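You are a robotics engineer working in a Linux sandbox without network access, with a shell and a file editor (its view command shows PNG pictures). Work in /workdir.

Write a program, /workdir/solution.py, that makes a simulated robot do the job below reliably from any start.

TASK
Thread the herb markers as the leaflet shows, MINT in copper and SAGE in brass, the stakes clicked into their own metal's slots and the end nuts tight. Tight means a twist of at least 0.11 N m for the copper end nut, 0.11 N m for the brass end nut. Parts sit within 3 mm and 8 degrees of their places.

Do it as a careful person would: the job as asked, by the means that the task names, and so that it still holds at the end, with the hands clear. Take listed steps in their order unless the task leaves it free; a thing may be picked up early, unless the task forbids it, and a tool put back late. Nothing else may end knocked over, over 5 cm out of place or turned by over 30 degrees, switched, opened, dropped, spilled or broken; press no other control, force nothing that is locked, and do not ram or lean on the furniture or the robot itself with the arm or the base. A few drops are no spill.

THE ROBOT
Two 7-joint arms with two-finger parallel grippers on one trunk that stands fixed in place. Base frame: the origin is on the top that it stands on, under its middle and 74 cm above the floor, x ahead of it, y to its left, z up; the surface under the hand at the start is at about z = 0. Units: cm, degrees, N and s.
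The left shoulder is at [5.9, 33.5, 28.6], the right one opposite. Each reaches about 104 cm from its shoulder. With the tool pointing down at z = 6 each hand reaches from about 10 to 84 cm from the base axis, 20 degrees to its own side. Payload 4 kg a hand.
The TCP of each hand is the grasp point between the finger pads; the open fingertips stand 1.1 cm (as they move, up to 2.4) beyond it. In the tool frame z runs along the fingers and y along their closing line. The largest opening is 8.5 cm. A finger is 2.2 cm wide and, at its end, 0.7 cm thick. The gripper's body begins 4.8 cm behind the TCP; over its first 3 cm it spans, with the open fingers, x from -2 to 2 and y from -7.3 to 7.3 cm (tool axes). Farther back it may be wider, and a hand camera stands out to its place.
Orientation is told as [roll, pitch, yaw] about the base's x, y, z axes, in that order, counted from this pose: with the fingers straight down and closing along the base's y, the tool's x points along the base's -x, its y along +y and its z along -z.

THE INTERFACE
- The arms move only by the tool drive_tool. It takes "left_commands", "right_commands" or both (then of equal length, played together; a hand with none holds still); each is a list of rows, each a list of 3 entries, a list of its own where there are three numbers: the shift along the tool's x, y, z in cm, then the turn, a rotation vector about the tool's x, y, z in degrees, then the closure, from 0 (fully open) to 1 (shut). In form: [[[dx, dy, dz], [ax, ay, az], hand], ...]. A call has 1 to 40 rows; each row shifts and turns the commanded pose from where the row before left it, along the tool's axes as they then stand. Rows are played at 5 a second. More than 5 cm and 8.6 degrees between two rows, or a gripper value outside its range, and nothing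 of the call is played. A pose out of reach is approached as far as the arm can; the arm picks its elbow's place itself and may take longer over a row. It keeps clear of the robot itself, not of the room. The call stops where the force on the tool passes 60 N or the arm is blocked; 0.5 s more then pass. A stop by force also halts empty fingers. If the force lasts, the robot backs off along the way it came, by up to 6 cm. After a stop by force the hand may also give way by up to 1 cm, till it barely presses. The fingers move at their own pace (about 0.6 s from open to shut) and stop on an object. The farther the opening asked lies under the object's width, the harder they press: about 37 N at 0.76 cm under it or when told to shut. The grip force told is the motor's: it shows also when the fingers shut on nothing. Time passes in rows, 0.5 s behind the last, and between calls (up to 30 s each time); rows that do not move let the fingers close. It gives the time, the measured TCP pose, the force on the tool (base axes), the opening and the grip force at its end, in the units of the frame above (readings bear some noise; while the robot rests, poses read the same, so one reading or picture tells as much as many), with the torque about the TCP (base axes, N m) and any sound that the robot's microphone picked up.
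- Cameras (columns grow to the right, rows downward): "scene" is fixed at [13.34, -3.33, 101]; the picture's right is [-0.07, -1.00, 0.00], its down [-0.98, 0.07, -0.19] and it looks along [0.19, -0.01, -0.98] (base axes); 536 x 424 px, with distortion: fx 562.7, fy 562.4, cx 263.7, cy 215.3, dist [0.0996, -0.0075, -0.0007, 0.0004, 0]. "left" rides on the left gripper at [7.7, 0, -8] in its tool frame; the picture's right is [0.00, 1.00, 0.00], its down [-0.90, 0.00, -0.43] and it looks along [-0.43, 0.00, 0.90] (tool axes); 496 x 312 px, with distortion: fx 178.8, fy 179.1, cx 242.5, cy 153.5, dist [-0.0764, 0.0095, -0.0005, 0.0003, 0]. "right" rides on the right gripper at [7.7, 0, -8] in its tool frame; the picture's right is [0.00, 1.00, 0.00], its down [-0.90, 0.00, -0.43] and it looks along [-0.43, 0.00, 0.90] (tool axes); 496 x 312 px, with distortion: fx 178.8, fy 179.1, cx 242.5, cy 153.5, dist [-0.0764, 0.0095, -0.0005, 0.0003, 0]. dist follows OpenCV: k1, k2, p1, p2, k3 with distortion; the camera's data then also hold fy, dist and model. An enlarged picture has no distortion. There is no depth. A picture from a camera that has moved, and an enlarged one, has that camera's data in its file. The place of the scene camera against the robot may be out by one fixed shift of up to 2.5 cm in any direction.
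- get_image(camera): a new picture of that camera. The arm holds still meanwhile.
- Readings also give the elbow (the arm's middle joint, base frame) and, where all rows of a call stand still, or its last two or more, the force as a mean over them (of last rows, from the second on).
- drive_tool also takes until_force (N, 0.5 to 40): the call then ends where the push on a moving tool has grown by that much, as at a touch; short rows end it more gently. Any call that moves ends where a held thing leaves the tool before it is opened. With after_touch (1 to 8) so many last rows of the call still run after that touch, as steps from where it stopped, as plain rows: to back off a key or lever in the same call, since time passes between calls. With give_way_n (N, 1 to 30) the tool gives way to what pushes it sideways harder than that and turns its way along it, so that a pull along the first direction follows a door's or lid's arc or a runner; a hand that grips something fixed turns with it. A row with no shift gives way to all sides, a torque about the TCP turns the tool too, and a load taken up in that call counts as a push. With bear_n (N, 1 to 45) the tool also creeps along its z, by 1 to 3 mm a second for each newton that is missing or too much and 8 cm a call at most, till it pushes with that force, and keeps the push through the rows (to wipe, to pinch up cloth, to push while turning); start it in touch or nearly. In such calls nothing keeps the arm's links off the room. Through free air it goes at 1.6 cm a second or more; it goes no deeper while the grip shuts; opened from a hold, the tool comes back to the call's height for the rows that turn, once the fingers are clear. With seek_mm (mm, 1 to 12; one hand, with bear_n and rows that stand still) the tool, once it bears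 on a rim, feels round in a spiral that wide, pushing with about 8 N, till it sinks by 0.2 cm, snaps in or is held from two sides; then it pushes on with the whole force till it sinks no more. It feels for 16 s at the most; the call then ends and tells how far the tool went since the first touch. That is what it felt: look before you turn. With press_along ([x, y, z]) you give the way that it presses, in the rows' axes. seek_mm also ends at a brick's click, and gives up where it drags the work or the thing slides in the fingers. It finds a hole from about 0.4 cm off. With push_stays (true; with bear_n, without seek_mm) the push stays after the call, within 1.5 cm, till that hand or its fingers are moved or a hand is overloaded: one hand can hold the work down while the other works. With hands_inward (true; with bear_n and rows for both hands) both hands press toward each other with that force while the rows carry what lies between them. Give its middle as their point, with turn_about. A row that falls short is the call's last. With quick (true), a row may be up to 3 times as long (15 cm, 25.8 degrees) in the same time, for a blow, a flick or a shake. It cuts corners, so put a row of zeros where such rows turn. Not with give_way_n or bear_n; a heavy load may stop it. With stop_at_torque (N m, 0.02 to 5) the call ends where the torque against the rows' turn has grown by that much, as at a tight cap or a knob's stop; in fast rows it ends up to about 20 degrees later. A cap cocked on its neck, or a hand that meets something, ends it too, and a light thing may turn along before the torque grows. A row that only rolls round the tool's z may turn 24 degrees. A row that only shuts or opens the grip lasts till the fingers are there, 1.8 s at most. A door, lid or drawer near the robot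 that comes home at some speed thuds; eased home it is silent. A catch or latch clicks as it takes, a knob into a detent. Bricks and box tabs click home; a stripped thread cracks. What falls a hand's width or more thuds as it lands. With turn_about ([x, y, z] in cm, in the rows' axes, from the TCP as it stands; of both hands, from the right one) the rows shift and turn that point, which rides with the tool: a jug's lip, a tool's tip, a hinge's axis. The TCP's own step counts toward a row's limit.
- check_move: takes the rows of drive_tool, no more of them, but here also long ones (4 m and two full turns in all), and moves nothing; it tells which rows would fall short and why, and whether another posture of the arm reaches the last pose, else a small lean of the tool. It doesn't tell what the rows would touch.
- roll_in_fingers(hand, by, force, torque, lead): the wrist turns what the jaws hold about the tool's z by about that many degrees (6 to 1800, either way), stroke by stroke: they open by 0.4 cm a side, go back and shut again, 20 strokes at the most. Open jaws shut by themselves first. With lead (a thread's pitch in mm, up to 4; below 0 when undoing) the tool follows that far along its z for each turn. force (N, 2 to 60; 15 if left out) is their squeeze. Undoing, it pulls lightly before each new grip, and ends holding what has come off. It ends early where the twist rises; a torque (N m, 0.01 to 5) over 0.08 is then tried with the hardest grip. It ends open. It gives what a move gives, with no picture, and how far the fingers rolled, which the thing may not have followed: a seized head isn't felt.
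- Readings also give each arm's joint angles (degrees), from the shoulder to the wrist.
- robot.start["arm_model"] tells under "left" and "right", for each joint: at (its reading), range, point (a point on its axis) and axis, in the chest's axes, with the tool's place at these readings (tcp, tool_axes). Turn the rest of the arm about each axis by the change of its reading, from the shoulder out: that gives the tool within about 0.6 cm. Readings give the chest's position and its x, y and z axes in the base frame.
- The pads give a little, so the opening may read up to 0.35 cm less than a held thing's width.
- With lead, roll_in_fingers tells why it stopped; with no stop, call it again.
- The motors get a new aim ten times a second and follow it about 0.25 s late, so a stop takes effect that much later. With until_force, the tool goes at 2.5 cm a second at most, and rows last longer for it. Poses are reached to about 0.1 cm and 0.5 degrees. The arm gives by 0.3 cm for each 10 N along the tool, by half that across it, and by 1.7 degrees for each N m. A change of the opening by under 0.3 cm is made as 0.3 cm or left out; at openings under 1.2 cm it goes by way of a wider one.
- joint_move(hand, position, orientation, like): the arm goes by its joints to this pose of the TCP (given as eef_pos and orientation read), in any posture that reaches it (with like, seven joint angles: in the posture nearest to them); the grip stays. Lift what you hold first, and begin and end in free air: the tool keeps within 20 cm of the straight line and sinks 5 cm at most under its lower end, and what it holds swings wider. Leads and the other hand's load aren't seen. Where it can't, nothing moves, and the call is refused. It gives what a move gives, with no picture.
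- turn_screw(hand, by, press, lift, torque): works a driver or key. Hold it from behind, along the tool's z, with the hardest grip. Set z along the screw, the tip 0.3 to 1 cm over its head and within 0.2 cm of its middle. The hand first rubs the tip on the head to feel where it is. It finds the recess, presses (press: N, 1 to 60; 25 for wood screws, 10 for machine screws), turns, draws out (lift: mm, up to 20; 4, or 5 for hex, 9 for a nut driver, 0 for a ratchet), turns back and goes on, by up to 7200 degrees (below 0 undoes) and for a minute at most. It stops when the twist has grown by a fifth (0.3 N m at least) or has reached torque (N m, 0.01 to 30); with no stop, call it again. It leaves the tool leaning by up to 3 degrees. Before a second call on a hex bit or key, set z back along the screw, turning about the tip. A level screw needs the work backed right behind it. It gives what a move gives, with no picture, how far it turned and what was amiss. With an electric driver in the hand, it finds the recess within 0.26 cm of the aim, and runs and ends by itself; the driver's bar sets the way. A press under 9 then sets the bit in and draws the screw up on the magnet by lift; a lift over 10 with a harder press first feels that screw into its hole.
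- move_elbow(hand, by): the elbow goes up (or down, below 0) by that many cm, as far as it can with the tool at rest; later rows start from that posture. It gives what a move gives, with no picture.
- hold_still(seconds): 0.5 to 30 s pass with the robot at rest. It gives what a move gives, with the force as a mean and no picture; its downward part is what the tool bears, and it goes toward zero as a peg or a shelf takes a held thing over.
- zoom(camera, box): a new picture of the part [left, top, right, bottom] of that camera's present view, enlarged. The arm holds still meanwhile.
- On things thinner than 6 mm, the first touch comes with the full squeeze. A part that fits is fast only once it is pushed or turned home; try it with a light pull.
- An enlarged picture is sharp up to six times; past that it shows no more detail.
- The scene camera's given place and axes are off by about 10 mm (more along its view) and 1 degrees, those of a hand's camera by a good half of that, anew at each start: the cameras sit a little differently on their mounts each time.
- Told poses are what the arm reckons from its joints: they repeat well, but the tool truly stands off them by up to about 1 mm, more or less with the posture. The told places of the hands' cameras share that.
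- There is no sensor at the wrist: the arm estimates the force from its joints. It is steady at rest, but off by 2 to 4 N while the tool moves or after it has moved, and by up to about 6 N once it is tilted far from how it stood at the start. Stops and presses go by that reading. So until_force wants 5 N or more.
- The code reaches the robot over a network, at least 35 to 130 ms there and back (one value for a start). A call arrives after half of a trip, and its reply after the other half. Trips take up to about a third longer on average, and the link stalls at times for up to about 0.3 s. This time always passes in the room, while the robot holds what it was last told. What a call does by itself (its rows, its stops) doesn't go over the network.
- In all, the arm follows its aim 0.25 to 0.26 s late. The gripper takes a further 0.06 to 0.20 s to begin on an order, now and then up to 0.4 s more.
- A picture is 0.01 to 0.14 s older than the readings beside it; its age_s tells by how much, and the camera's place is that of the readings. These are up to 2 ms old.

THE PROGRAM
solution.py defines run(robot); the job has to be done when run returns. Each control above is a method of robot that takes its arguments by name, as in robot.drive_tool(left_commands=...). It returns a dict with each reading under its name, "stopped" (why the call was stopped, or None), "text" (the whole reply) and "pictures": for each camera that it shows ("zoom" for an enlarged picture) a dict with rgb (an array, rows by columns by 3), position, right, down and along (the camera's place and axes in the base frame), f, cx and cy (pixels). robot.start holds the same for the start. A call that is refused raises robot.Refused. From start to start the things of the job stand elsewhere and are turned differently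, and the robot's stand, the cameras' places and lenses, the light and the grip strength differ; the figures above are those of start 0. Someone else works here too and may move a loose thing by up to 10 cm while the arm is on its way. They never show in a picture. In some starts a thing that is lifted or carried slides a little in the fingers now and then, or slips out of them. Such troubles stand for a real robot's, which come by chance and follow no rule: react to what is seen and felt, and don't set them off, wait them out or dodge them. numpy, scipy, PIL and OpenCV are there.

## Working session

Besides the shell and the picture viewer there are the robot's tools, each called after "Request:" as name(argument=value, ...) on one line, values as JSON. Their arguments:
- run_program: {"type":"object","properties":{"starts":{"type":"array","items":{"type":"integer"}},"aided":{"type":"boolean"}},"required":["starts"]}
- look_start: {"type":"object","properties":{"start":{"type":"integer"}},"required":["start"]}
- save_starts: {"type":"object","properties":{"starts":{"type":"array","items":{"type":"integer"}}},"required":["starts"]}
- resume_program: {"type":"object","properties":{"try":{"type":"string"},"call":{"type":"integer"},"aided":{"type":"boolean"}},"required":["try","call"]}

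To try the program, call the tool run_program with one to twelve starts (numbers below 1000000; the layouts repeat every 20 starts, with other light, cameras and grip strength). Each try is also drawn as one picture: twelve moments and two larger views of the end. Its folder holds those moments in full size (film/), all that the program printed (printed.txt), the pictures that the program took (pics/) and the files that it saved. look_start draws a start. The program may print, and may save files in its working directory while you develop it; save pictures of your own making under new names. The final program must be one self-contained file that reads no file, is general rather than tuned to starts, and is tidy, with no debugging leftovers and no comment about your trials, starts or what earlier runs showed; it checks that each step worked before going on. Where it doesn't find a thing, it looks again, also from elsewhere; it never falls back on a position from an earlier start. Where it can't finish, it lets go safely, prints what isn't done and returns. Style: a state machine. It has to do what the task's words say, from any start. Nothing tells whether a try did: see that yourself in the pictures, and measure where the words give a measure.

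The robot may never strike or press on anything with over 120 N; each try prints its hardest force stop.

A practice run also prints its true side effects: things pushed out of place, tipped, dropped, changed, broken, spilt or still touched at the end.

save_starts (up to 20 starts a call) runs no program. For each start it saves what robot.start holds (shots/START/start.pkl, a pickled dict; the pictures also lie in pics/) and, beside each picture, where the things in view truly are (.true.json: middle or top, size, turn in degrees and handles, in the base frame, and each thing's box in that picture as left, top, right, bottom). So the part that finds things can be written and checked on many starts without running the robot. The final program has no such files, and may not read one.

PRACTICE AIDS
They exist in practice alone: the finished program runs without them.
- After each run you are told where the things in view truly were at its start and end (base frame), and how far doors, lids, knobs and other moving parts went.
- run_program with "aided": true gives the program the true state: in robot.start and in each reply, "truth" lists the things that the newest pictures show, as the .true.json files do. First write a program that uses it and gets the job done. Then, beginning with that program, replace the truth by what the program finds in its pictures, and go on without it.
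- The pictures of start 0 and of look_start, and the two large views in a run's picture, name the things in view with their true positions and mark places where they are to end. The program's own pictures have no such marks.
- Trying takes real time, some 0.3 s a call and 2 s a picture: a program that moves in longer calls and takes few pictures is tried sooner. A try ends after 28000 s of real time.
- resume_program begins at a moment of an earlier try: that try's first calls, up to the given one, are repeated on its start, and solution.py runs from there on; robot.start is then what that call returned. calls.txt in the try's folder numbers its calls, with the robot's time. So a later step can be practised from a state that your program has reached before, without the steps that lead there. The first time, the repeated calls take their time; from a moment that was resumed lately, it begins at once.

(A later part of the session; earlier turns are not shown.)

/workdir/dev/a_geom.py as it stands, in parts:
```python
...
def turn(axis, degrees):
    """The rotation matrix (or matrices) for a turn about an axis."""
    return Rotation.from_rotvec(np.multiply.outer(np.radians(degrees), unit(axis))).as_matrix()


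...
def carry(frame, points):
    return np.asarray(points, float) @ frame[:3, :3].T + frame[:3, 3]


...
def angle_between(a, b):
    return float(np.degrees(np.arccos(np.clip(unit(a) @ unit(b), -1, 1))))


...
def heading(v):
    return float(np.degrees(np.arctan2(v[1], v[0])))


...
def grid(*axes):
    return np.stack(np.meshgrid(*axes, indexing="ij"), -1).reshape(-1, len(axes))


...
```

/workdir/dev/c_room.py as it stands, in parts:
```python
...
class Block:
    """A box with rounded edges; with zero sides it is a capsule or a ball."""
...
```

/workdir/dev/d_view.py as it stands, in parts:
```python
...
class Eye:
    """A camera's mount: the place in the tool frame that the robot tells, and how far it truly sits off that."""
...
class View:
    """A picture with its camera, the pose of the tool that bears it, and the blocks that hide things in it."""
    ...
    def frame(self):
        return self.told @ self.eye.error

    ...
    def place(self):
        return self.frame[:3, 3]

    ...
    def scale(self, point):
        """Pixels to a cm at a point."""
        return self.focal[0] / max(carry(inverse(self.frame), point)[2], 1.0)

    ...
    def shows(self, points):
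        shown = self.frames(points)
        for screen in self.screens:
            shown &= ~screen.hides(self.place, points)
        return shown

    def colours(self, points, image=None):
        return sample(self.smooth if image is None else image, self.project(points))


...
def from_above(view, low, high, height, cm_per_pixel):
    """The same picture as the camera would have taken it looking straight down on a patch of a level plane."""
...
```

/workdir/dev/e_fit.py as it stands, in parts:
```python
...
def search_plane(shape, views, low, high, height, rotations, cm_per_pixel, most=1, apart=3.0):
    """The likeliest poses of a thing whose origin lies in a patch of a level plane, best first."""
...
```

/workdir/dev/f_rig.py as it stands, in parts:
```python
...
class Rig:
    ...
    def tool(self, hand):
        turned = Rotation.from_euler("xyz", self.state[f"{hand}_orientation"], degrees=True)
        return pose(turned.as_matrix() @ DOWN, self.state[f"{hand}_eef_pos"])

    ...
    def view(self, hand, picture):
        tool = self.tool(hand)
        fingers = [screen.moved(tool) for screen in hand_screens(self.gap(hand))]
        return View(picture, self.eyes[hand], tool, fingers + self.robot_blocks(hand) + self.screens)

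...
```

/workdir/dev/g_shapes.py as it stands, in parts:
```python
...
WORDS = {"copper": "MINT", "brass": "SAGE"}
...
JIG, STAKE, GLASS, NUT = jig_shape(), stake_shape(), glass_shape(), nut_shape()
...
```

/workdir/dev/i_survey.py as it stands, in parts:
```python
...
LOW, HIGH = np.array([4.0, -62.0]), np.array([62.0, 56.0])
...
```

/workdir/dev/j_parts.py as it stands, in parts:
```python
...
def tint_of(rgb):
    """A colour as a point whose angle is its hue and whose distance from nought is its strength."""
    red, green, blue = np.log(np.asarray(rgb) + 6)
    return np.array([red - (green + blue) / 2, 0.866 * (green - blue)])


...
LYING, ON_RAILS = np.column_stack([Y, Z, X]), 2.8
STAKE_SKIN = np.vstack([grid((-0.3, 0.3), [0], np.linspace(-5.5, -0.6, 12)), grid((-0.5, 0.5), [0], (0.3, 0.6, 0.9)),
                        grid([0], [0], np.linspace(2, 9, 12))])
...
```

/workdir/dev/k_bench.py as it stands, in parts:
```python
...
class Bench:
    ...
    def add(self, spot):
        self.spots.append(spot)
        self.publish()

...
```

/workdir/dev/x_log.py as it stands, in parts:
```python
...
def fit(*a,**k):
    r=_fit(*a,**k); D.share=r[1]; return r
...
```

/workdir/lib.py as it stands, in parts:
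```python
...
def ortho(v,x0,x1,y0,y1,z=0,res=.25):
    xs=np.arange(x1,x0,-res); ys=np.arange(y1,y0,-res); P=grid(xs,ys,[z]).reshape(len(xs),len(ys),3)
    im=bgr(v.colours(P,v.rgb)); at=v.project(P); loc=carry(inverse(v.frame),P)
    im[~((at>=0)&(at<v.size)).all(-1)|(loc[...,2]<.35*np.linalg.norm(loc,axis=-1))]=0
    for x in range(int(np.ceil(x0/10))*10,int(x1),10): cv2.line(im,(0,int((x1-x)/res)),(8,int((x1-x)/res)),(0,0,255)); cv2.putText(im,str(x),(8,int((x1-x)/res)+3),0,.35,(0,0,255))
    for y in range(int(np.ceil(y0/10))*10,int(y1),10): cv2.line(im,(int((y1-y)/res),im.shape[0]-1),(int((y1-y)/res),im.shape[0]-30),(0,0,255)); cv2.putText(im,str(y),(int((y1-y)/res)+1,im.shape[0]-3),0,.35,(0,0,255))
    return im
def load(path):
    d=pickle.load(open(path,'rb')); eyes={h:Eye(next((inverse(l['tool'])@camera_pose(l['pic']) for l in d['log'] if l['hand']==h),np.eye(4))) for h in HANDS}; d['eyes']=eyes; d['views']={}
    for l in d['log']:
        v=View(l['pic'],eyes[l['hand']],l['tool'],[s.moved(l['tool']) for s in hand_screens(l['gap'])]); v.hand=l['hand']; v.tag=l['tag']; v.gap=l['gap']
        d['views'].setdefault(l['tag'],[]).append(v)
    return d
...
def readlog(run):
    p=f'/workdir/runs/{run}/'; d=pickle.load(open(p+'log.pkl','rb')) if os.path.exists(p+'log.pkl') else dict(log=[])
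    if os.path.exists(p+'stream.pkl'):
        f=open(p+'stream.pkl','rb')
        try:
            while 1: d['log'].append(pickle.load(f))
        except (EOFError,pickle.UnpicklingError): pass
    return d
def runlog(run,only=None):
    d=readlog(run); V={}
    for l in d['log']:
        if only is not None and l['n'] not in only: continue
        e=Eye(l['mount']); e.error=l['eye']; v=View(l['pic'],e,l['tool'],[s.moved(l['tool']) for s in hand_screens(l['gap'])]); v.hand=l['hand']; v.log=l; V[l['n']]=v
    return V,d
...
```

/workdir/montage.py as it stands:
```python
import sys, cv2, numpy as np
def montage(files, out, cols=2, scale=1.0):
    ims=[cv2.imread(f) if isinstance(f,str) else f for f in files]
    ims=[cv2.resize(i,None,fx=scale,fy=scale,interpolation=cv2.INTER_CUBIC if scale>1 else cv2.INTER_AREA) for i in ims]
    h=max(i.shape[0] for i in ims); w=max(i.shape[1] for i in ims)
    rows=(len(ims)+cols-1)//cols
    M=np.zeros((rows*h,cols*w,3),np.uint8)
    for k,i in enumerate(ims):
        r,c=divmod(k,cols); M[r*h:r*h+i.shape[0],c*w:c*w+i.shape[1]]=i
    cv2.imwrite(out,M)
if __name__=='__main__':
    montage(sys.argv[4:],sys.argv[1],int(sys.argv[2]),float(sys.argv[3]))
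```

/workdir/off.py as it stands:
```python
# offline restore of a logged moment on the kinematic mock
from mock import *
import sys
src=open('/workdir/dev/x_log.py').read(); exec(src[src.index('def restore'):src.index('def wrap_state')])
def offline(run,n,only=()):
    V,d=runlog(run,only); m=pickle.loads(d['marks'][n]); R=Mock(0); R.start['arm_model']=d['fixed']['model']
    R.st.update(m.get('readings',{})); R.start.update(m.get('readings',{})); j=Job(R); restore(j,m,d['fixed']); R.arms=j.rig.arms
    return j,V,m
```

View /workdir/v/m.png

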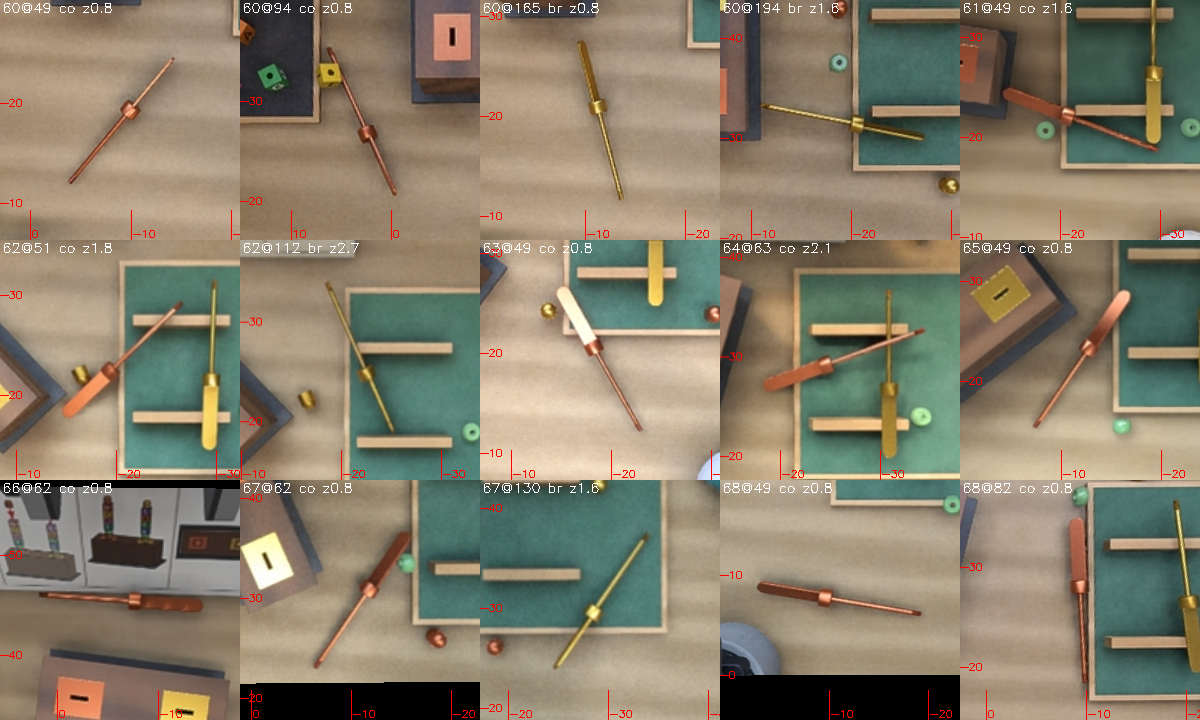

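```bash
cd /workdir && cat > t60.py <<'E'
from off import *
import re
# how truth yaw/tilt relate to the stake's axis; collect search views
rows=[]
for p in sorted(glob.glob('/workdir/runs/023_start*')):
    run=p.split('/')[-1]; d=readlog(run); k=0
    for l in d['log']:
        if 'find_stake' in l['tag'] and l.get('drawn') and k<3:
            F=l['drawn'][-1][1]; t=min((t for t in l['truth'] if 'marker stake' in t['name']),key=lambda t:np.linalg.norm(np.array(t['centre'])-F[:3,3])); k+=1
            print(run,l['n'],t['name'][:6],t['yaw'],t.get('tilt'),'fit head',round(heading(F[:3,2])),'tilt',round(angle_between(F[:3,2],Z)),'spin',round(angle_between(F[:3,1],Z)))
    print(run,sum('search' in l['tag'] for l in d['log']))
E
python3 t60.py; cat dev/i_survey.py | sed -n 1,95p; grep -n "def yellowness" -A8 dev/*.py
```

```text
023_start60 41 copper -90.0 90 fit head 0 tilt 90 spin 3
023_start60 74 copper 124.0 94 fit head 141 tilt 92 spin 70
023_start60 115 copper -54.0 94 fit head 25 tilt 93 spin 119
023_start60 25
023_start61 41 copper -90.0 90 fit head 0 tilt 91 spin 1
023_start61 58 copper -22.0 93 fit head -111 tilt 92 spin 37
023_start61 65 copper -22.0 93 fit head -111 tilt 93 spin 37
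023_start61 12
023_start62 43 copper -90.0 90 fit head 0 tilt 90 spin 2
023_start62 60 copper 43.0 78 fit head -48 tilt 89 spin 16
023_start62 104 brass  -92.0 90 fit head -2 tilt 90 spin 1
023_start62 13
023_start63 41 copper -90.0 90 fit head 0 tilt 90 spin 2
023_start63 58 copper -61.0 94 fit head -151 tilt 93 spin 3
023_start63 67 copper -61.0 94 fit head -151 tilt 94 spin 6
023_start63 12
023_start64 41 copper -90.0 90 fit head 0 tilt 90 spin 1
023_start64 75 copper -159.0 77 fit head -68 tilt 90 spin 3
023_start64 86 copper -159.0 77 fit head -68 tilt 90 spin 6
023_start64 12
023_start65 41 copper -90.0 90 fit head 0 tilt 90 spin 1
023_start65 58 copper 54.0 94 fit head 146 tilt 93 spin 22
023_start65 65 copper 54.0 94 fit head 145 tilt 91 spin 4
023_start65 12
023_start66 41 copper -90.0 90 fit head 0 tilt 90 spin 1
023_start66 72 copper 174.0 94 fit head 85 tilt 93 spin 21
023_start66 80 copper 174.0 94 fit head 86 tilt 92 spin 21
023_start66 12
023_start67 41 copper -90.0 90 fit head 0 tilt 90 spin 1
023_start67 76 copper -128.0 94 fit head 147 tilt 91 spin 56
023_start67 122 brass  -90.0 90 fit head 0 tilt 90 spin 1
023_start67 14
023_start68 41 copper -90.0 90 fit head 0 tilt 90 spin 2
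023_start68 58 copper 167.0 94 fit head -101 tilt 94 spin 27
023_start68 93 copper 92.0 94 fit head 1 tilt 90 spin 14
023_start68 13


# ---------------------------------------------------------------- surveying the table

LOW, HIGH = np.array([4.0, -62.0]), np.array([62.0, 56.0])
BOARD_TOP, RIM = 0.8, 0.55
BOARD_HALVES = {"left": (9.0, 11.0), "right": (11.0, 10.0)}


def find_level(shape, views, low, high, height, yaws):
    """The level pose of a flat outline that fits best in any of the views, and how well it fits."""
    found = []
    for view in views:
        guess = search_plane(shape, [view], low, high, height, turn(Z, yaws), 0.17)[0]
        frame, share = fit(shape, guess, [view], (1, 1, 0.4, 0.01, 0.01, 3), (0.3, 0.2, 0.2))
        found.append((pose(frame[:3, :3], (*frame[:2, 3], height)),
                      share * view.shows(carry(frame, shape.edges[:, :3])).mean()))
    return max(found, key=lambda pair: pair[1])


def find_board(side, views):
    half_x, half_y = BOARD_HALVES[side]
    shape = Shape([rectangle(half_x - inset, half_y - inset, step=0.8) for inset in (0, RIM)])
    low, high = ((5, -5), (60, 55)) if side == "left" else ((5, -55), (60, 5))
    return find_level(shape, views, low, high, BOARD_TOP, np.arange(-12, 12.1, 1))


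def find_leaflet(views):
    """The leaflet's frame: the middle of its foot, with z up its sloping face. It is whiter than what borders it."""
    foot, up = np.linspace(-20.3, 20.3, 16), np.linspace(1, 9, 6)
    inside = np.vstack([grid([0], foot, [0.5]), grid([0], (-20.6, 20.6), up)])
    outside = np.vstack([grid([-0.35], foot, [-0.6]), grid([0], (-21.7, 21.7), up)])
    places = grid(np.arange(25, 66, 0.5), np.arange(-25, 25.1, 0.75), [0.0])
    best = (-np.inf, None)
    whiteness = [np.dstack([np.log(v.smooth.min(axis=2) + 8), 1.5 * np.log((v.smooth[..., 2] + 8) / (v.smooth[..., 0] + 8))])
                 for v in views]
    for yaw in np.arange(-8, 8.1, 2):
        rotation = turn(Z, yaw) @ turn(Y, 30)
        inner, outer = (places[:, None] + points @ rotation.T for points in (inside, outside))
        scores = sum((np.clip((view.colours(inner, white) - view.colours(outer, white)).min(axis=-1), -0.1, 0.25)
                      * view.shows(inner)).mean(axis=1) for view, white in zip(views, whiteness)) / len(views)
        best = max(best, (scores.max(), pose(rotation, places[scores.argmax()])), key=lambda pair: pair[0])
    return best[::-1]


def chroma(rgb):
    return (rgb + 4) / (rgb + 4).sum(axis=-1, keepdims=True)


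class Heaps:
    """Crumpled cloths: large patches unlike the table in colour, taken to rise from their edges."""

    CELL, SLOPE, TOP = 0.5, 1.2, 11.0

    def __init__(self, views, known):
        votes = 0
        self.corner = HIGH + 12
        for view in views:
            above = from_above(view, LOW - 12, self.corner, 0.0, self.CELL)
            free = above.seen & ~np.any([block.hides(view.place, above.plane) for block in known], axis=0)
            colour = chroma(above.rgb)
            odd = np.linalg.norm(colour - np.median(colour[free], axis=0), axis=-1) > 0.13
            votes = votes + free * np.where(odd, 1.0, -1.0)
        cloth = ndimage.binary_opening(ndimage.binary_closing(votes > 0, iterations=1), np.ones((7, 7)))
        cloth = ndimage.distance_transform_edt(ndimage.distance_transform_edt(~cloth) <= 4) > 4
        cloth[0, 0] = True
        self.outside = self.CELL * (ndimage.distance_transform_edt(~cloth) - ndimage.distance_transform_edt(cloth))

    def distance(self, points):
        cells = np.clip(np.round((self.corner - points[..., :2]) / self.CELL), 0, np.array(self.outside.shape) - 1)
        outside = self.outside[tuple(np.moveaxis(cells.astype(int), -1, 0))]
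        return np.maximum((self.SLOPE * outside + points[..., 2] - 1.5) / np.hypot(self.SLOPE, 1), points[..., 2] - self.TOP)


def spots_in(view, low, high, height, cell=0.15):
    """Places, colours and contrasts of bead-sized patches that stand out from what lies round them."""
    above = from_above(view, low, high, height, cell)
    light = np.log(cv2.GaussianBlur(above.rgb, (0, 0), 0.1 / cell) + 10)
    mean = light.mean(axis=2, keepdims=True)
    features = np.concatenate([2.0 * (light - mean), 0.8 * mean], axis=2)
    inner, reach = cv2.GaussianBlur(features, (0, 0), 0.25 / cell), int(2.1 / cell)
    wide = np.pad(inner, ((reach, reach), (reach, reach), (0, 0)), mode="edge")
    rows, columns = inner.shape[:2]
    offsets = np.round(reach * (1 + turn(Z, np.arange(0, 360, 7.5)) @ X)[:, :2]).astype(int)
    unlike = np.min([((inner - wide[v:v + rows, u:u + columns]) ** 2).sum(axis=2) for u, v in offsets], axis=0)
    contrast = cv2.GaussianBlur(np.sqrt(unlike), (0, 0), 0.5 / cell)
    contrast *= ndimage.binary_erosion(above.seen, iterations=int(1 / cell))
    peaks = (contrast == ndimage.maximum_filter(contrast, int(2.4 / cell))) & (contrast > 0.12)
    disc = grid(*[np.arange(-4, 5)] * 2)
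    disc = disc[np.abs(np.hypot(*disc.T) - 3.5) < 1] * 0.15 / cell
    return [(above.plane[v, u], np.median(sample(above.rgb, (disc + (u, v))[None])[0], axis=0), contrast[v, u])
            for v, u in np.argwhere(peaks)]
dev/h_calib.py:37:def yellowness(colours):
dev/h_calib.py-38-    """Where a metal's colours lie between red (0) and yellow (1)."""
dev/h_calib.py-39-    red, green, blue = colours[colours.max(axis=1) <= max(250, np.percentile(colours.max(axis=1), 20))].T
dev/h_calib.py-40-    return float(np.median((green - blue) / np.maximum(red - blue, 5)))
dev/h_calib.py-41-
dev/h_calib.py-42-
dev/h_calib.py-43-def copper_first(jig, views):
dev/h_calib.py-44-    """The jig's frame with x toward the copper plate."""
dev/h_calib.py-45-    plate = grid(SLOT_OFFSET + np.linspace(-1.6, 1.6, 6), (-1.3, -1.1, 1.1, 1.3), [0.0])
```

```bash
cd /workdir && cat > t61.py <<'E'
from off import *
import re,time
# candidates in search views
out=[]
for p in sorted(glob.glob('/workdir/runs/023_start*')):
    run=p.split('/')[-1]; V,d=runlog(run); ns=[n for n,v in V.items() if 'search' in v.log['tag']]
    seen=set()
    for n in ns:
        v=V[n]; key=tuple(np.round(v.tool[:3,3]/3))+tuple(tuple(t['centre']) for t in v.log['truth'] if 'marker stake' in t['name'])
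        if key in seen: continue
        seen.add(key)
        mk=max(k for k in d['marks'] if k<n); j,_,m=offline(run,mk)
        v.screens+=j.rig.screens
        mid=v.place-v.frame[:3,2]*v.place[2]/v.frame[2,2]
        ts=[t for t in v.log['truth'] if 'marker stake' in t['name'] and t['centre'][2]<5]
        v.log=None
        out.append((run,n,v,mid,ts))
pickle.dump([(r,n,dict(pic=dict(rgb=v.rgb.astype(np.uint8),f=v.focal[0],fy=v.focal[1],cx=v.centre[0],cy=v.centre[1],dist=v.lens),mount=v.eye.mount,error=v.eye.error,tool=v.tool,screens=[(s.frame,s.half,s.radius) for s in v.screens]),mid,ts) for r,n,v,mid,ts in out],open('data/stakeviews.pkl','wb'))
print(len(out),sum(len(o[4]) for o in out))
E
time python3 t61.py
cat > t62.py <<'E'
from lib import *
import time
def stakeviews():
    for r,n,d,mid,ts in pickle.load(open('data/stakeviews.pkl','rb')):
        e=Eye(d['mount']); e.error=d['error']; yield r,n,View(d['pic'],e,d['tool'],[Block(*s) for s in d['screens']]),mid,ts
if __name__=='__main__':
  rows=[]
  for r,n,v,mid,ts in stakeviews():
    low,high=np.maximum(mid[:2]-32,LOW),np.minimum(mid[:2]+32,HIGH); c=time.time()
    found=[fit(STAKE,seed,[v],(0.5,0.5,0.5,0.01,0.01,3),(0.3,0.2,0.2),np.eye(3)) for spin in (0,90) for seed in search_plane(STAKE,[v],low,high,1.6,turn(Z,np.arange(0,360,3))@LYING@turn(Z,spin),0.17,4,2.5)]
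    s=''
    info=lambda F,sh:f"{sh:.2f} vis{v.shows(carry(F,STAKE_SKIN)).mean():.1f} t{np.round(tint_of(np.median(v.colours(carry(F,STAKE_SKIN[24:])),axis=0)),2)}"
    used=set()
    for t in ts:
        near=[k for k,(F,sh) in enumerate(found) if np.linalg.norm((carry(F,2.1*Z)-t['centre'])[:2])<1.5]; used|=set(k for k,(F,sh) in enumerate(found) if np.linalg.norm((carry(F,2.1*Z)-t['centre'])[:2])<7)
        s+=f" | {t['name'][:2]} z{t['centre'][2]} "+(info(*max((found[k] for k in near),key=lambda p:p[1])) if near else 'MISS')
    false=[found[k] for k in range(len(found)) if k not in used]
    if false: F,sh=max(false,key=lambda p:p[1]); s+=' | FALSE '+info(F,sh)+f' at {np.round(F[:2,3])}'
    print(r[-2:],n,s,f'{time.time()-c:.0f}s',flush=True)
E
time python3 t62.py
```

```text
118 204
60 54  | co z0.8 MISS | br z2.8 0.83 vis1.0 t[0.21 0.29] | FALSE 0.58 vis1.0 t[0.19 0.14] at [ 27. -29.] 3s
60 56  | co z0.8 MISS | br z2.8 0.83 vis0.9 t[0.52 0.51] | FALSE 0.63 vis1.0 t[0.22 0.15] at [ 27. -26.] 3s
60 58  | co z0.8 MISS | br z2.8 0.85 vis1.0 t[0.21 0.29] | FALSE 0.68 vis1.0 t[0.35 0.26] at [34.  7.] 3s
60 61  | co z0.8 MISS | br z2.8 0.76 vis1.0 t[0.23 0.33] | FALSE 0.66 vis1.0 t[0.26 0.21] at [ 38. -20.] 2s
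60 64  | co z0.8 MISS | br z2.8 0.80 vis1.0 t[0.38 0.42] | FALSE 0.65 vis1.0 t[0.27 0.17] at [ 38. -20.] 2s
60 66  | co z0.8 MISS | br z2.8 0.87 vis1.0 t[0.21 0.3 ] | FALSE 0.61 vis1.0 t[0.18 0.12] at [ 27. -31.] 3s
60 69  | co z0.8 0.78 vis1.0 t[0.39 0.19] | br z2.8 MISS | FALSE 0.67 vis1.0 t[0.23 0.17] at [ 33. -19.] 3s
60 100  | co z0.8 MISS | br z2.8 0.77 vis0.9 t[0.38 0.46] | FALSE 0.65 vis1.0 t[0.21 0.14] at [ 27. -26.] 3s
60 102  | co z0.8 MISS | br z2.8 0.83 vis0.9 t[0.51 0.5 ] | FALSE 0.67 vis1.0 t[0.21 0.14] at [ 27. -26.] 3s
60 105  | co z0.8 MISS | br z2.8 0.73 vis1.0 t[0.21 0.33] | FALSE 0.56 vis1.0 t[0.24 0.19] at [ 37. -20.] 3s
60 108  | co z0.8 MISS | br z2.8 0.89 vis1.0 t[0.24 0.32] | FALSE 0.58 vis1.0 t[0.21 0.14] at [ 27. -26.] 3s
60 111  | co z0.8 0.52 vis1.0 t[0.49 0.29] | br z2.8 MISS | FALSE 0.55 vis0.9 t[0.26 0.2 ] at [ 34. -19.] 3s
60 170  | br z0.8 MISS | FALSE 0.63 vis1.0 t[0.22 0.15] at [ 27. -26.] 3s
60 200  | br z1.6 0.70 vis1.0 t[0.34 0.37] | FALSE 0.63 vis1.0 t[0.27 0.18] at [ 27. -29.] 3s
60 207  | br z1.6 0.58 vis1.0 t[0.33 0.26] | FALSE 0.56 vis1.0 t[0.19 0.14] at [ 27. -29.] 3s
60 214  | br z1.6 0.64 vis1.0 t[0.37 0.39] | FALSE 0.65 vis1.0 t[0.37 0.26] at [39.  7.] 2s
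60 221  | br z1.6 0.71 vis1.0 t[0.3  0.32] | FALSE 0.63 vis1.0 t[0.22 0.15] at [ 27. -26.] 3s
60 228  | br z1.6 MISS | FALSE 0.59 vis1.0 t[0.2  0.13] at [ 27. -30.] 3s
60 230  | br z1.6 0.67 vis1.0 t[0.42 0.43] | FALSE 0.64 vis1.0 t[0.21 0.15] at [ 28. -34.] 2s
60 233  | br z1.6 MISS | FALSE 0.60 vis1.0 t[0.28 0.2 ] at [38.  8.] 3s
60 241  | br z1.6 MISS | FALSE 0.64 vis1.0 t[0.29 0.21] at [28. 23.] 3s
60 255  | br z1.6 MISS | FALSE 0.64 vis1.0 t[0.28 0.2 ] at [28. 23.] 3s
60 263  | br z1.6 MISS | FALSE 0.71 vis1.0 t[0.29 0.22] at [28. 23.] 3s
61 54  | co z1.6 0.84 vis1.0 t[0.59 0.25] | br z2.8 0.80 vis1.0 t[0.49 0.53] | FALSE 0.57 vis1.0 t[0.22 0.16] at [ 17. -29.] 3s
61 61  | co z1.6 0.76 vis1.0 t[0.61 0.25] | br z2.8 0.81 vis1.0 t[0.49 0.51] | FALSE 0.61 vis1.0 t[0.23 0.16] at [ 17. -26.] 3s
61 75  | co z1.6 0.71 vis1.0 t[0.45 0.2 ] | br z2.8 0.81 vis1.0 t[0.48 0.51] | FALSE 0.59 vis1.0 t[0.22 0.16] at [ 17. -27.] 3s
61 82  | co z1.6 0.61 vis1.0 t[0.55 0.25] | br z2.8 0.81 vis1.0 t[0.32 0.38] | FALSE 0.57 vis1.0 t[0.18 0.14] at [ 18. -26.] 3s
61 85  | co z1.6 0.63 vis0.9 t[0.59 0.23] | br z2.8 0.68 vis1.0 t[0.47 0.53] | FALSE 0.60 vis1.0 t[0.32 0.2 ] at [29.  9.] 3s
61 88  | co z1.6 MISS | br z2.8 0.71 vis0.8 t[0.41 0.48] | FALSE 0.54 vis1.0 t[0.33 0.22] at [ 33. -21.] 2s
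61 91  | co z1.6 MISS | br z2.8 MISS | FALSE 0.58 vis1.0 t[0.4 0.2] at [18. 22.] 3s
61 93  | co z1.6 MISS | br z2.8 MISS | FALSE 0.59 vis1.0 t[0.34 0.2 ] at [36. 16.] 3s
61 95  | co z1.6 MISS | br z2.8 MISS | FALSE 0.53 vis1.0 t[0.29 0.2 ] at [18. 22.] 3s
61 97  | co z1.6 MISS | br z2.8 MISS | FALSE 0.63 vis1.0 t[0.38 0.26] at [18. 24.] 3s
62 56  | co z1.8 0.78 vis1.0 t[0.44 0.2 ] | br z2.8 0.88 vis1.0 t[0.3  0.42] | FALSE 0.65 vis1.0 t[0.16 0.13] at [ 12. -29.] 3s
62 117  | br z2.7 MISS | FALSE 0.63 vis1.0 t[0.17 0.14] at [ 12. -29.] 3s
62 119  | br z2.7 MISS | FALSE 0.59 vis1.0 t[0.17 0.14] at [ 12. -29.] 3s
62 121  | br z2.7 MISS | FALSE 0.65 vis1.0 t[0.19 0.16] at [ 12. -26.] 3s
62 123  | br z2.7 MISS | FALSE 0.64 vis1.0 t[0.17 0.14] at [ 13. -34.] 2s
62 125  | br z2.7 MISS | FALSE 0.59 vis1.0 t[0.26 0.2 ] at [ 34. -26.] 3s
62 127  | br z2.7 MISS | FALSE 0.50 vis1.0 t[0.19 0.18] at [ 13. -31.] 2s
62 131  | br z2.7 0.61 vis1.0 t[0.32 0.47] | FALSE 0.64 vis1.0 t[0.24 0.18] at [24.  8.] 3s
62 133  | br z2.7 MISS | FALSE 0.62 vis1.0 t[0.33 0.25] at [20. 29.] 3s
62 135  | br z2.7 MISS | FALSE 0.54 vis1.0 t[0.25 0.18] at [25.  8.] 3s
63 54  | co z0.8 0.84 vis1.0 t[0.43 0.2 ] | br z2.8 0.84 vis1.0 t[0.29 0.37] | FALSE 0.67 vis1.0 t[0.18 0.12] at [ 22. -24.] 3s
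63 61  | co z0.8 MISS | br z2.8 0.82 vis1.0 t[0.29 0.38] | FALSE 0.64 vis1.0 t[0.18 0.13] at [ 22. -24.] 3s
63 63  | co z0.8 0.84 vis1.0 t[0.47 0.21] | br z2.8 0.89 vis1.0 t[0.34 0.42] | FALSE 0.68 vis1.0 t[0.18 0.12] at [ 23. -24.] 3s
63 70  | co z0.8 0.76 vis1.0 t[0.34 0.15] | br z2.8 0.86 vis1.0 t[0.3  0.41] | FALSE 0.60 vis1.0 t[0.16 0.11] at [ 22. -29.] 2s
63 77  | co z0.8 0.79 vis1.0 t[0.46 0.21] | br z2.8 0.77 vis1.0 t[0.34 0.42] | FALSE 0.50 vis1.0 t[ 0.05 -0.02] at [30. 13.] 2s
63 85  | co z0.8 MISS | br z2.8 0.83 vis1.0 t[0.28 0.32] | FALSE 0.65 vis1.0 t[0.32 0.2 ] at [34. 12.] 2s
63 92  | co z0.8 MISS | br z2.8 0.75 vis1.0 t[0.33 0.4 ] | FALSE 0.60 vis1.0 t[0.18 0.13] at [ 23. -29.] 2s
63 99  | co z0.8 MISS | br z2.8 MISS | FALSE 0.57 vis1.0 t[0.28 0.19] at [23. 23.] 3s
63 107  | co z0.8 MISS | br z2.8 MISS | FALSE 0.64 vis1.0 t[0.26 0.18] at [ 37. -15.] 2s
63 115  | co z0.8 MISS | br z2.8 MISS | FALSE 0.49 vis1.0 t[ 0.03 -0.02] at [30. 13.] 3s
63 123  | co z0.8 MISS | br z2.8 MISS | FALSE 0.53 vis1.0 t[0.23 0.15] at [23. 24.] 3s
63 131  | co z0.8 MISS | br z2.8 MISS | FALSE 0.55 vis1.0 t[0.24 0.15] at [23. 23.] 2s
64 69  | co z2.1 MISS | br z2.8 0.81 vis1.0 t[0.47 0.55] | FALSE 0.61 vis1.0 t[0.34 0.24] at [25.  7.] 3s
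64 71  | co z2.1 MISS | br z2.8 0.87 vis1.0 t[0.43 0.52] | FALSE 0.62 vis1.0 t[0.15 0.2 ] at [ 18. -31.] 3s
64 78  | co z2.1 MISS | br z2.8 0.83 vis1.0 t[0.37 0.48] | FALSE 0.62 vis1.0 t[0.33 0.26] at [ 17. -31.] 3s
64 80  | co z2.1 MISS | br z2.8 0.83 vis1.0 t[0.39 0.5 ] | FALSE 0.68 vis1.0 t[0.35 0.28] at [ 17. -30.] 3s
64 82  | co z2.1 0.82 vis1.0 t[0.41 0.21] | br z2.8 0.83 vis1.0 t[0.48 0.55] | FALSE 0.54 vis0.9 t[0.16 0.19] at [ 19. -28.] 3s
64 89  | co z2.1 0.64 vis1.0 t[0.61 0.29] | br z2.8 MISS | FALSE 0.50 vis1.0 t[0.3  0.24] at [ 39. -35.] 2s
64 92  | co z2.1 0.80 vis1.0 t[0.3  0.14] | br z2.8 MISS | FALSE 0.58 vis1.0 t[0.33 0.23] at [18. 17.] 2s
64 100  | co z2.1 MISS | br z2.8 MISS | FALSE 0.70 vis1.0 t[0.36 0.27] at [18. 18.] 3s
64 108  | co z2.1 MISS | br z2.8 MISS | FALSE 0.56 vis1.0 t[0.29 0.15] at [19. 18.] 3s
64 116  | co z2.1 MISS | br z2.8 MISS | FALSE 0.50 vis1.0 t[0.35 0.24] at [35. 18.] 3s
64 124  | co z2.1 MISS | br z2.8 MISS | FALSE 0.60 vis1.0 t[0.26 0.13] at [18. 20.] 3s
64 127  | co z2.1 MISS | br z2.8 MISS | FALSE 0.55 vis1.0 t[0.4  0.28] at [36. 20.] 2s
65 54  | co z0.8 MISS | br z2.8 0.79 vis1.0 t[0.41 0.5 ] | FALSE 0.59 vis1.0 t[0.18 0.15] at [ 17. -28.] 3s
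65 61  | co z0.8 0.75 vis1.0 t[0.44 0.22] | br z2.8 0.76 vis1.0 t[0.41 0.49] | FALSE 0.61 vis1.0 t[0.2  0.16] at [ 17. -28.] 3s
65 68  | co z0.8 MISS | br z2.8 0.78 vis1.0 t[0.49 0.53] | FALSE 0.55 vis1.0 t[0.13 0.1 ] at [42. -9.] 3s
65 71  | co z0.8 0.70 vis1.0 t[0.57 0.27] | br z2.8 0.72 vis1.0 t[0.44 0.51] | FALSE 0.68 vis1.0 t[0.28 0.22] at [29. 12.] 3s
65 79  | co z0.8 MISS | br z2.8 0.77 vis1.0 t[0.3 0.4] | FALSE 0.54 vis1.0 t[0.24 0.19] at [ 39. -21.] 3s
65 86  | co z0.8 0.74 vis1.0 t[0.48 0.22] | br z2.8 MISS | FALSE 0.59 vis1.0 t[0.28 0.22] at [18. 23.] 3s
65 94  | co z0.8 0.61 vis1.0 t[0.61 0.29] | br z2.8 0.78 vis1.0 t[0.42 0.51] | FALSE 0.60 vis1.0 t[0.19 0.16] at [ 17. -26.] 3s
65 96  | co z0.8 MISS | br z2.8 0.70 vis1.0 t[0.46 0.54] | FALSE 0.53 vis1.0 t[0.25 0.21] at [ 38. -28.] 2s
65 99  | co z0.8 MISS | br z2.8 MISS | FALSE 0.60 vis1.0 t[0.28 0.24] at [19. 22.] 3s
65 101  | co z0.8 MISS | br z2.8 MISS | FALSE 0.61 vis1.0 t[0.3  0.22] at [35. 24.] 2s
65 103  | co z0.8 MISS | br z2.8 MISS | FALSE 0.55 vis1.0 t[0.23 0.19] at [18. 24.] 2s
65 105  | co z0.8 MISS | br z2.8 MISS | FALSE 0.62 vis1.0 t[0.28 0.2 ] at [36. 27.] 2s
66 68  | co z0.8 0.78 vis1.0 t[0.56 0.22] | br z2.8 0.78 vis1.0 t[0.41 0.47] | FALSE 0.65 vis1.0 t[0.26 0.19] at [30.  8.] 2s
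66 75  | co z0.8 0.76 vis1.0 t[0.61 0.25] | br z2.8 0.83 vis1.0 t[0.34 0.45] | FALSE 0.59 vis1.0 t[0.23 0.13] at [34.  7.] 2s
66 84  | co z0.8 0.74 vis1.0 t[0.62 0.24] | br z2.8 0.73 vis1.0 t[0.4  0.46] | FALSE 0.50 vis1.0 t[0.28 0.17] at [34.  7.] 2s
66 92  | co z0.8 0.67 vis1.0 t[0.46 0.14] | br z2.8 0.90 vis1.0 t[0.34 0.44] | FALSE 0.62 vis1.0 t[0.18 0.1 ] at [34.  7.] 3s
66 99  | co z0.8 MISS | br z2.8 MISS | FALSE 0.53 vis1.0 t[0.28 0.18] at [24. 18.] 2s
66 107  | co z0.8 MISS | br z2.8 0.81 vis1.0 t[0.3  0.41] | FALSE 0.65 vis1.0 t[0.27 0.18] at [30.  8.] 3s
66 114  | co z0.8 MISS | br z2.8 0.84 vis1.0 t[0.35 0.47] | FALSE 0.61 vis0.8 t[0.2  0.16] at [ 24. -29.] 2s
66 121  | co z0.8 MISS | br z2.8 MISS | FALSE 0.63 vis1.0 t[0.31 0.21] at [ 28. -20.] 3s
66 129  | co z0.8 MISS | br z2.8 MISS | FALSE 0.46 vis1.0 t[ 0.06 -0.02] at [24. 17.] 3s
66 132  | co z0.8 MISS | br z2.8 0.83 vis1.0 t[0.3 0.4] | FALSE 0.59 vis1.0 t[0.17 0.13] at [ 22. -31.] 3s
66 135  | co z0.8 MISS | br z2.8 MISS | FALSE 0.60 vis1.0 t[0.27 0.17] at [24. 14.] 2s
66 138  | co z0.8 MISS | br z2.8 MISS | FALSE 0.52 vis1.0 t[0.27 0.18] at [23. 21.] 3s
67 68  | co z0.8 0.66 vis1.0 t[0.34 0.21] | br z2.8 0.69 vis1.0 t[0.33 0.43] | FALSE 0.66 vis1.0 t[0.18 0.13] at [ 28. -22.] 2s
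67 71  | co z0.8 0.72 vis1.0 t[0.43 0.22] | br z2.8 0.74 vis1.0 t[0.24 0.4 ] | FALSE 0.59 vis1.0 t[0.17 0.22] at [ 33. -16.] 3s
67 135  | br z1.6 0.73 vis1.0 t[0.24 0.35] | FALSE 0.44 vis1.0 t[-0.19  0.12] at [ 48. -29.] 3s
67 137  | br z1.6 0.70 vis1.0 t[0.22 0.35] | FALSE 0.48 vis1.0 t[-0.19  0.07] at [ 43. -24.] 3s
67 139  | br z1.6 0.71 vis1.0 t[0.22 0.34] | FALSE 0.54 vis1.0 t[0.19 0.18] at [ 44. -21.] 3s
67 148  | br z1.6 0.70 vis1.0 t[0.22 0.34] | FALSE 0.47 vis1.0 t[-0.18  0.09] at [ 39. -35.] 2s
67 150  | br z1.6 0.71 vis1.0 t[0.19 0.33] | FALSE 0.42 vis1.0 t[0.13 0.18] at [ 34. -21.] 3s
67 152  | br z1.6 0.65 vis1.0 t[0.28 0.4 ] | FALSE 0.60 vis1.0 t[0.23 0.2 ] at [ 49. -25.] 2s
67 155  | br z1.6 0.58 vis1.0 t[0.23 0.37] | FALSE 0.65 vis1.0 t[0.25 0.21] at [ 39. -16.] 3s
67 157  | br z1.6 MISS | FALSE 0.60 vis1.0 t[0.3  0.25] at [29. 23.] 3s
67 159  | br z1.6 MISS | FALSE 0.62 vis1.0 t[0.33 0.27] at [ 39. -15.] 2s
67 161  | br z1.6 MISS | FALSE 0.49 vis1.0 t[0.27 0.22] at [29. 24.] 3s
67 163  | br z1.6 MISS | FALSE 0.49 vis1.0 t[0.27 0.22] at [29. 21.] 3s
67 166  | br z1.6 MISS | FALSE 0.64 vis1.0 t[0.3  0.23] at [36. 34.] 2s
68 54  | co z0.8 0.63 vis1.0 t[0.44 0.19] | br z2.8 0.93 vis1.0 t[0.16 0.28] | FALSE 0.58 vis1.0 t[0.14 0.13] at [ 17. -23.] 3s
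68 88  | co z0.8 0.66 vis1.0 t[0.17 0.13] | br z2.8 0.70 vis1.0 t[0.26 0.39] | FALSE 0.57 vis1.0 t[0.26 0.17] at [19. 27.] 3s
68 104  | co z0.8 0.62 vis1.0 t[0.52 0.19] | br z2.8 0.90 vis1.0 t[0.17 0.28] | FALSE 0.67 vis1.0 t[0.2  0.14] at [24. 17.] 3s
68 111  | co z0.8 0.66 vis1.0 t[0.2  0.12] | br z2.8 0.74 vis1.0 t[0.3  0.41] 3s
68 114  | co z0.8 0.67 vis1.0 t[0.55 0.25] | br z2.8 0.89 vis1.0 t[0.23 0.37] | FALSE 0.66 vis1.0 t[0.17 0.14] at [ 18. -24.] 3s
68 121  | co z0.8 0.59 vis1.0 t[0.68 0.26] | br z2.8 MISS | FALSE 0.50 vis1.0 t[0.17 0.14] at [ 18. -20.] 3s
68 128  | co z0.8 0.71 vis1.0 t[0.54 0.22] | br z2.8 MISS | FALSE 0.62 vis1.0 t[0.24 0.17] at [18. 28.] 3s
68 136  | co z0.8 MISS | br z2.8 MISS | FALSE 0.60 vis0.9 t[0.24 0.16] at [18. 26.] 2s
68 144  | co z0.8 MISS | br z2.8 0.83 vis1.0 t[0.21 0.3 ] | FALSE 0.66 vis1.0 t[0.16 0.13] at [ 17. -23.] 2s
68 146  | co z0.8 MISS | br z2.8 MISS | FALSE 0.56 vis1.0 t[0.14 0.1 ] at [ 39. -22.] 1s
68 149  | co z0.8 MISS | br z2.8 MISS | FALSE 0.58 vis1.0 t[0.2 0.1] at [35. 28.] 2s
68 151  | co z0.8 MISS | br z2.8 MISS | FALSE 0.58 vis1.0 t[0.23 0.14] at [18. 33.] 2s
68 154  | co z0.8 MISS | br z2.8 MISS | FALSE 0.56 vis1.0 t[0.26 0.16] at [36. 29.] 1s
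real	0m5.370s
user	0m3.077s
sys	0m2.411s

real	5m12.920s
user	4m58.851s
sys	0m9.972s
```

```bash
cd /workdir && cat > t63.py <<'E'
from t62 import *
ims=[]
for r,n,v,mid,ts in stakeviews():
    if (r[-2:],n) not in (('60',54),('60',170),('62',117),('65',54),('67',135),('68',88)): continue
    c=np.array(ts[0]['centre']); A=from_above(v,c[:2]-16,c[:2]+16,1.6,0.17)
    r_,g_,b_=np.moveaxis(np.log(A.rgb+6),-1,0); row=[bgr(A.rgb)]
    for f in (r_-g_,g_-b_,r_-b_):
        f=np.maximum(f,np.median(f[A.seen])); th=f-cv2.morphologyEx(f,cv2.MORPH_OPEN,cv2.getStructuringElement(cv2.MORPH_ELLIPSE,(15,15)))
        row.append(np.repeat(np.clip(th*A.seen/0.5*255,0,255).astype(np.uint8)[...,None],3,2))
    ims.append(np.vstack([cv2.resize(i,(200,200)) for i in row]))
cv2.imwrite('v/m.png',np.hstack(ims))
E
python3 t63.py
```

```text
(no output)
```

View /workdir/v/m.png

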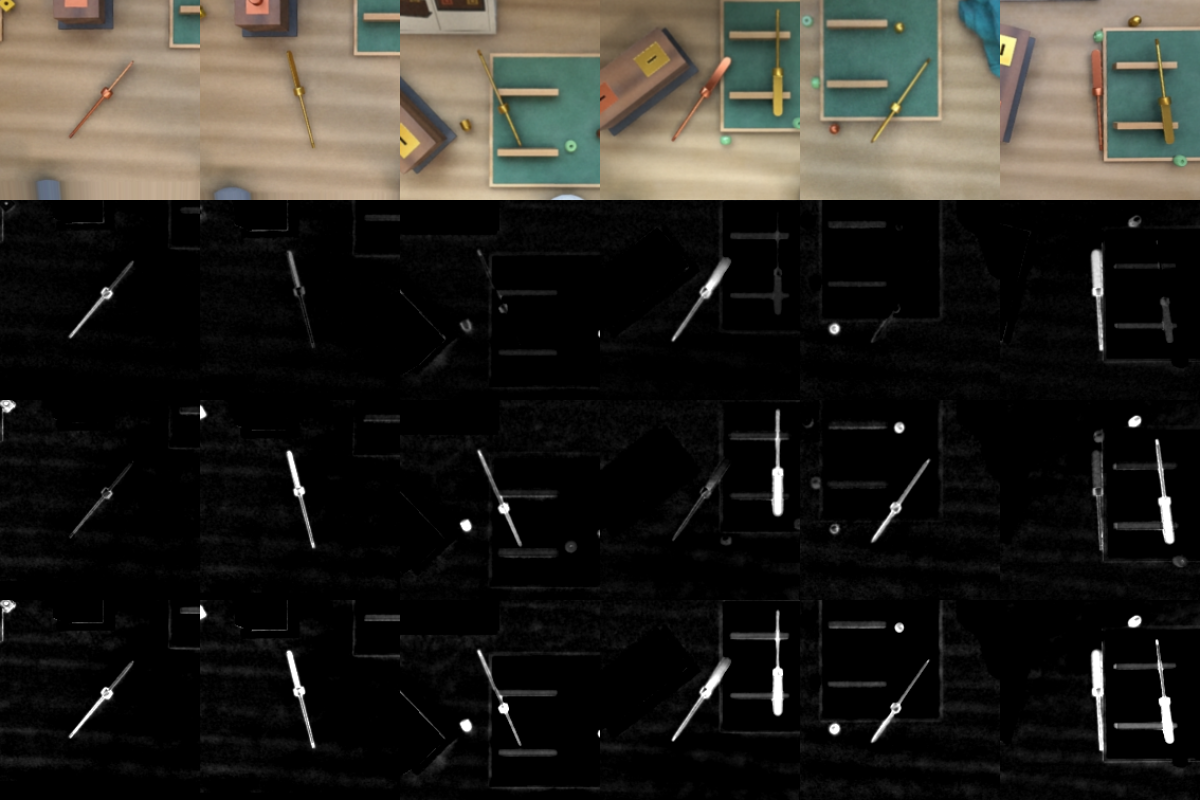

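```bash
cd /workdir && cat > t64.py <<'E'
from t62 import *
import copy
def in_metal(view, metal, point):
    red, green, blue = np.moveaxis(np.log(view.smooth + 6), -1, 0)
    brush = np.ones((int(2.6 * view.scale(point)),) * 2, np.uint8)
    ruddy, golden = (cv2.morphologyEx(np.maximum(warmth, max(np.median(warmth), 0.2)), cv2.MORPH_TOPHAT, brush)
                     for warmth in (red - green, green - blue))
    own = ruddy - 0.4 * golden if metal == "copper" else golden - 0.7 * ruddy
    out = copy.copy(view)
    out.rgb = out.smooth = np.dstack([255 * np.clip((own - 0.04) / 0.15, 0, 1)] * 3)
    return out
AXIS=np.outer(np.linspace(-5.8,10,33),Z)
if __name__=='__main__':
  T=[];Fs=[]; ims=[]
  for r,n,v,mid,ts in stakeviews():
    low,high=np.maximum(mid[:2]-32,LOW),np.minimum(mid[:2]+32,HIGH)
    for metal in WORDS:
        t=next((t for t in ts if t['name'].startswith(metal)),None)
        if metal=='brass' and t and t['centre'][2]==2.8 and n%3: continue
        m=in_metal(v,metal,mid)
        F=search_plane(STAKE,[m],low,high,1.8,np.vstack([turn(Z,np.arange(0,360,3))@LYING@turn(Z,s) for s in (0,75)]),0.17)[0]
        F,sh=fit(STAKE,F,[m],(0.5,0.5,0.5,0.01,0.01,3),(0.3,0.2),np.eye(3))
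        cover=(m.colours(carry(F,AXIS))[:,0]/255*v.shows(carry(F,AXIS))).mean()
        vis=t is not None and v.shows(np.array(t['centre'])+grid((-6,0,6),(-6,0,6),[0])).mean()
        e=np.inf if t is None else np.linalg.norm((carry(F,2.1*Z)-t['centre'])[:2])
        (T if e<1.6 else Fs).append((round(float(cover),2),round(sh,2),r[-2:],n,metal[0],round(float(vis),1),round(float(e),1)))
  pickle.dump((T,Fs),open('data/t64.pkl','wb'))
  print(len(T),'true lowest',sorted(T)[:14]); print(len(Fs),'false highest',sorted(Fs)[::-1][:14]); print('missed though visible',[f for f in Fs if f[5]>.95])
E
time python3 t64.py
```

```text
97 true lowest [(0.09, 0.37, '60', 54, 'c', 1.0, 0.4), (0.17, 0.35, '65', 61, 'c', 0.9, 0.6), (0.18, 0.41, '65', 54, 'c', 0.9, 0.7), (0.21, 0.49, '63', 70, 'c', 1.0, 0.4), (0.24, 0.42, '61', 85, 'c', 0.9, 1.3), (0.26, 0.5, '63', 61, 'c', 1.0, 0.0), (0.36, 0.77, '63', 92, 'c', 0.3, 0.7), (0.45, 0.51, '62', 123, 'b', 1.0, 0.3), (0.46, 0.61, '61', 88, 'c', 0.7, 0.1), (0.47, 0.55, '63', 77, 'c', 1.0, 0.6), (0.51, 0.46, '68', 88, 'c', 1.0, 0.2), (0.51, 0.63, '64', 92, 'c', 1.0, 0.3), (0.52, 0.77, '64', 82, 'c', 0.9, 0.4), (0.55, 0.69, '64', 69, 'c', 1.0, 0.2)]
86 false highest [(0.84, 0.48, '62', 127, 'b', 0.7, 3.0), (0.44, 0.37, '67', 159, 'b', 0.0, 17.4), (0.32, 0.57, '65', 99, 'b', 0.0, 51.4), (0.32, 0.49, '68', 151, 'c', 0.0, 58.8), (0.31, 0.48, '64', 124, 'c', 0.0, 74.2), (0.3, 0.43, '62', 133, 'b', 0.6, 6.3), (0.28, 0.31, '60', 263, 'c', 0.0, inf), (0.24, 0.52, '67', 157, 'b', 0.2, 54.2), (0.24, 0.25, '60', 233, 'c', 0.0, inf), (0.23, 0.41, '64', 100, 'c', 0.3, 68.2), (0.22, 0.5, '66', 135, 'c', 0.2, 48.3), (0.22, 0.47, '63', 131, 'c', 0.0, 72.1), (0.21, 0.41, '60', 241, 'b', 0.8, 39.7), (0.21, 0.35, '60', 255, 'c', 0.0, inf)]
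missed though visible [(0.05, 0.32, '63', 54, 'c', 1.0, 3.0), (0.2, 0.38, '63', 63, 'c', 1.0, 3.2)]
real	7m28.936s
user	7m1.667s
sys	0m22.128s
```

```bash
cd /workdir && cat > t65.py <<'E'
from t64 import *
ims=[]
for r,n,v,mid,ts in stakeviews():
    if (r[-2:],n) not in (('60',54),('65',61),('63',54),('61',85),('62',123),('68',88)): continue
    c=np.array(ts[0]['centre']); metal=ts[0]['name'].split()[0]
    red,green,blue=np.moveaxis(np.log(v.smooth+6),-1,0); print(r,n,np.median(red-green),np.median(green-blue),v.scale(mid))
    row=[ortho(v,c[0]-12,c[0]+12,c[1]-12,c[1]+12,1.5,.12)]
    for f in (red-green,green-blue):
        w=copy.copy(v); w.rgb=np.dstack([f*400]*3); row.append(ortho(w,c[0]-12,c[0]+12,c[1]-12,c[1]+12,1.5,.12))
    row.append(ortho(in_metal(v,metal,mid),c[0]-12,c[0]+12,c[1]-12,c[1]+12,1.5,.12))
    ims.append(np.vstack([cv2.resize(i,(200,200)) for i in row]))
cv2.imwrite('v/m.png',np.hstack(ims))
E
python3 t65.py
```

```text
023_start60 54 0.12020874 0.15741682 6.5873459371407685
023_start61 85 0.15839148 0.21090627 6.472906145482551
023_start62 123 0.09863138 0.1734178 6.51882887510432
023_start63 54 0.10710001 0.14283204 6.6178668058806585
023_start65 61 0.089167595 0.18883848 6.5900957325876615
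023_start68 88 0.116734505 0.1354835 6.482364982824433
```

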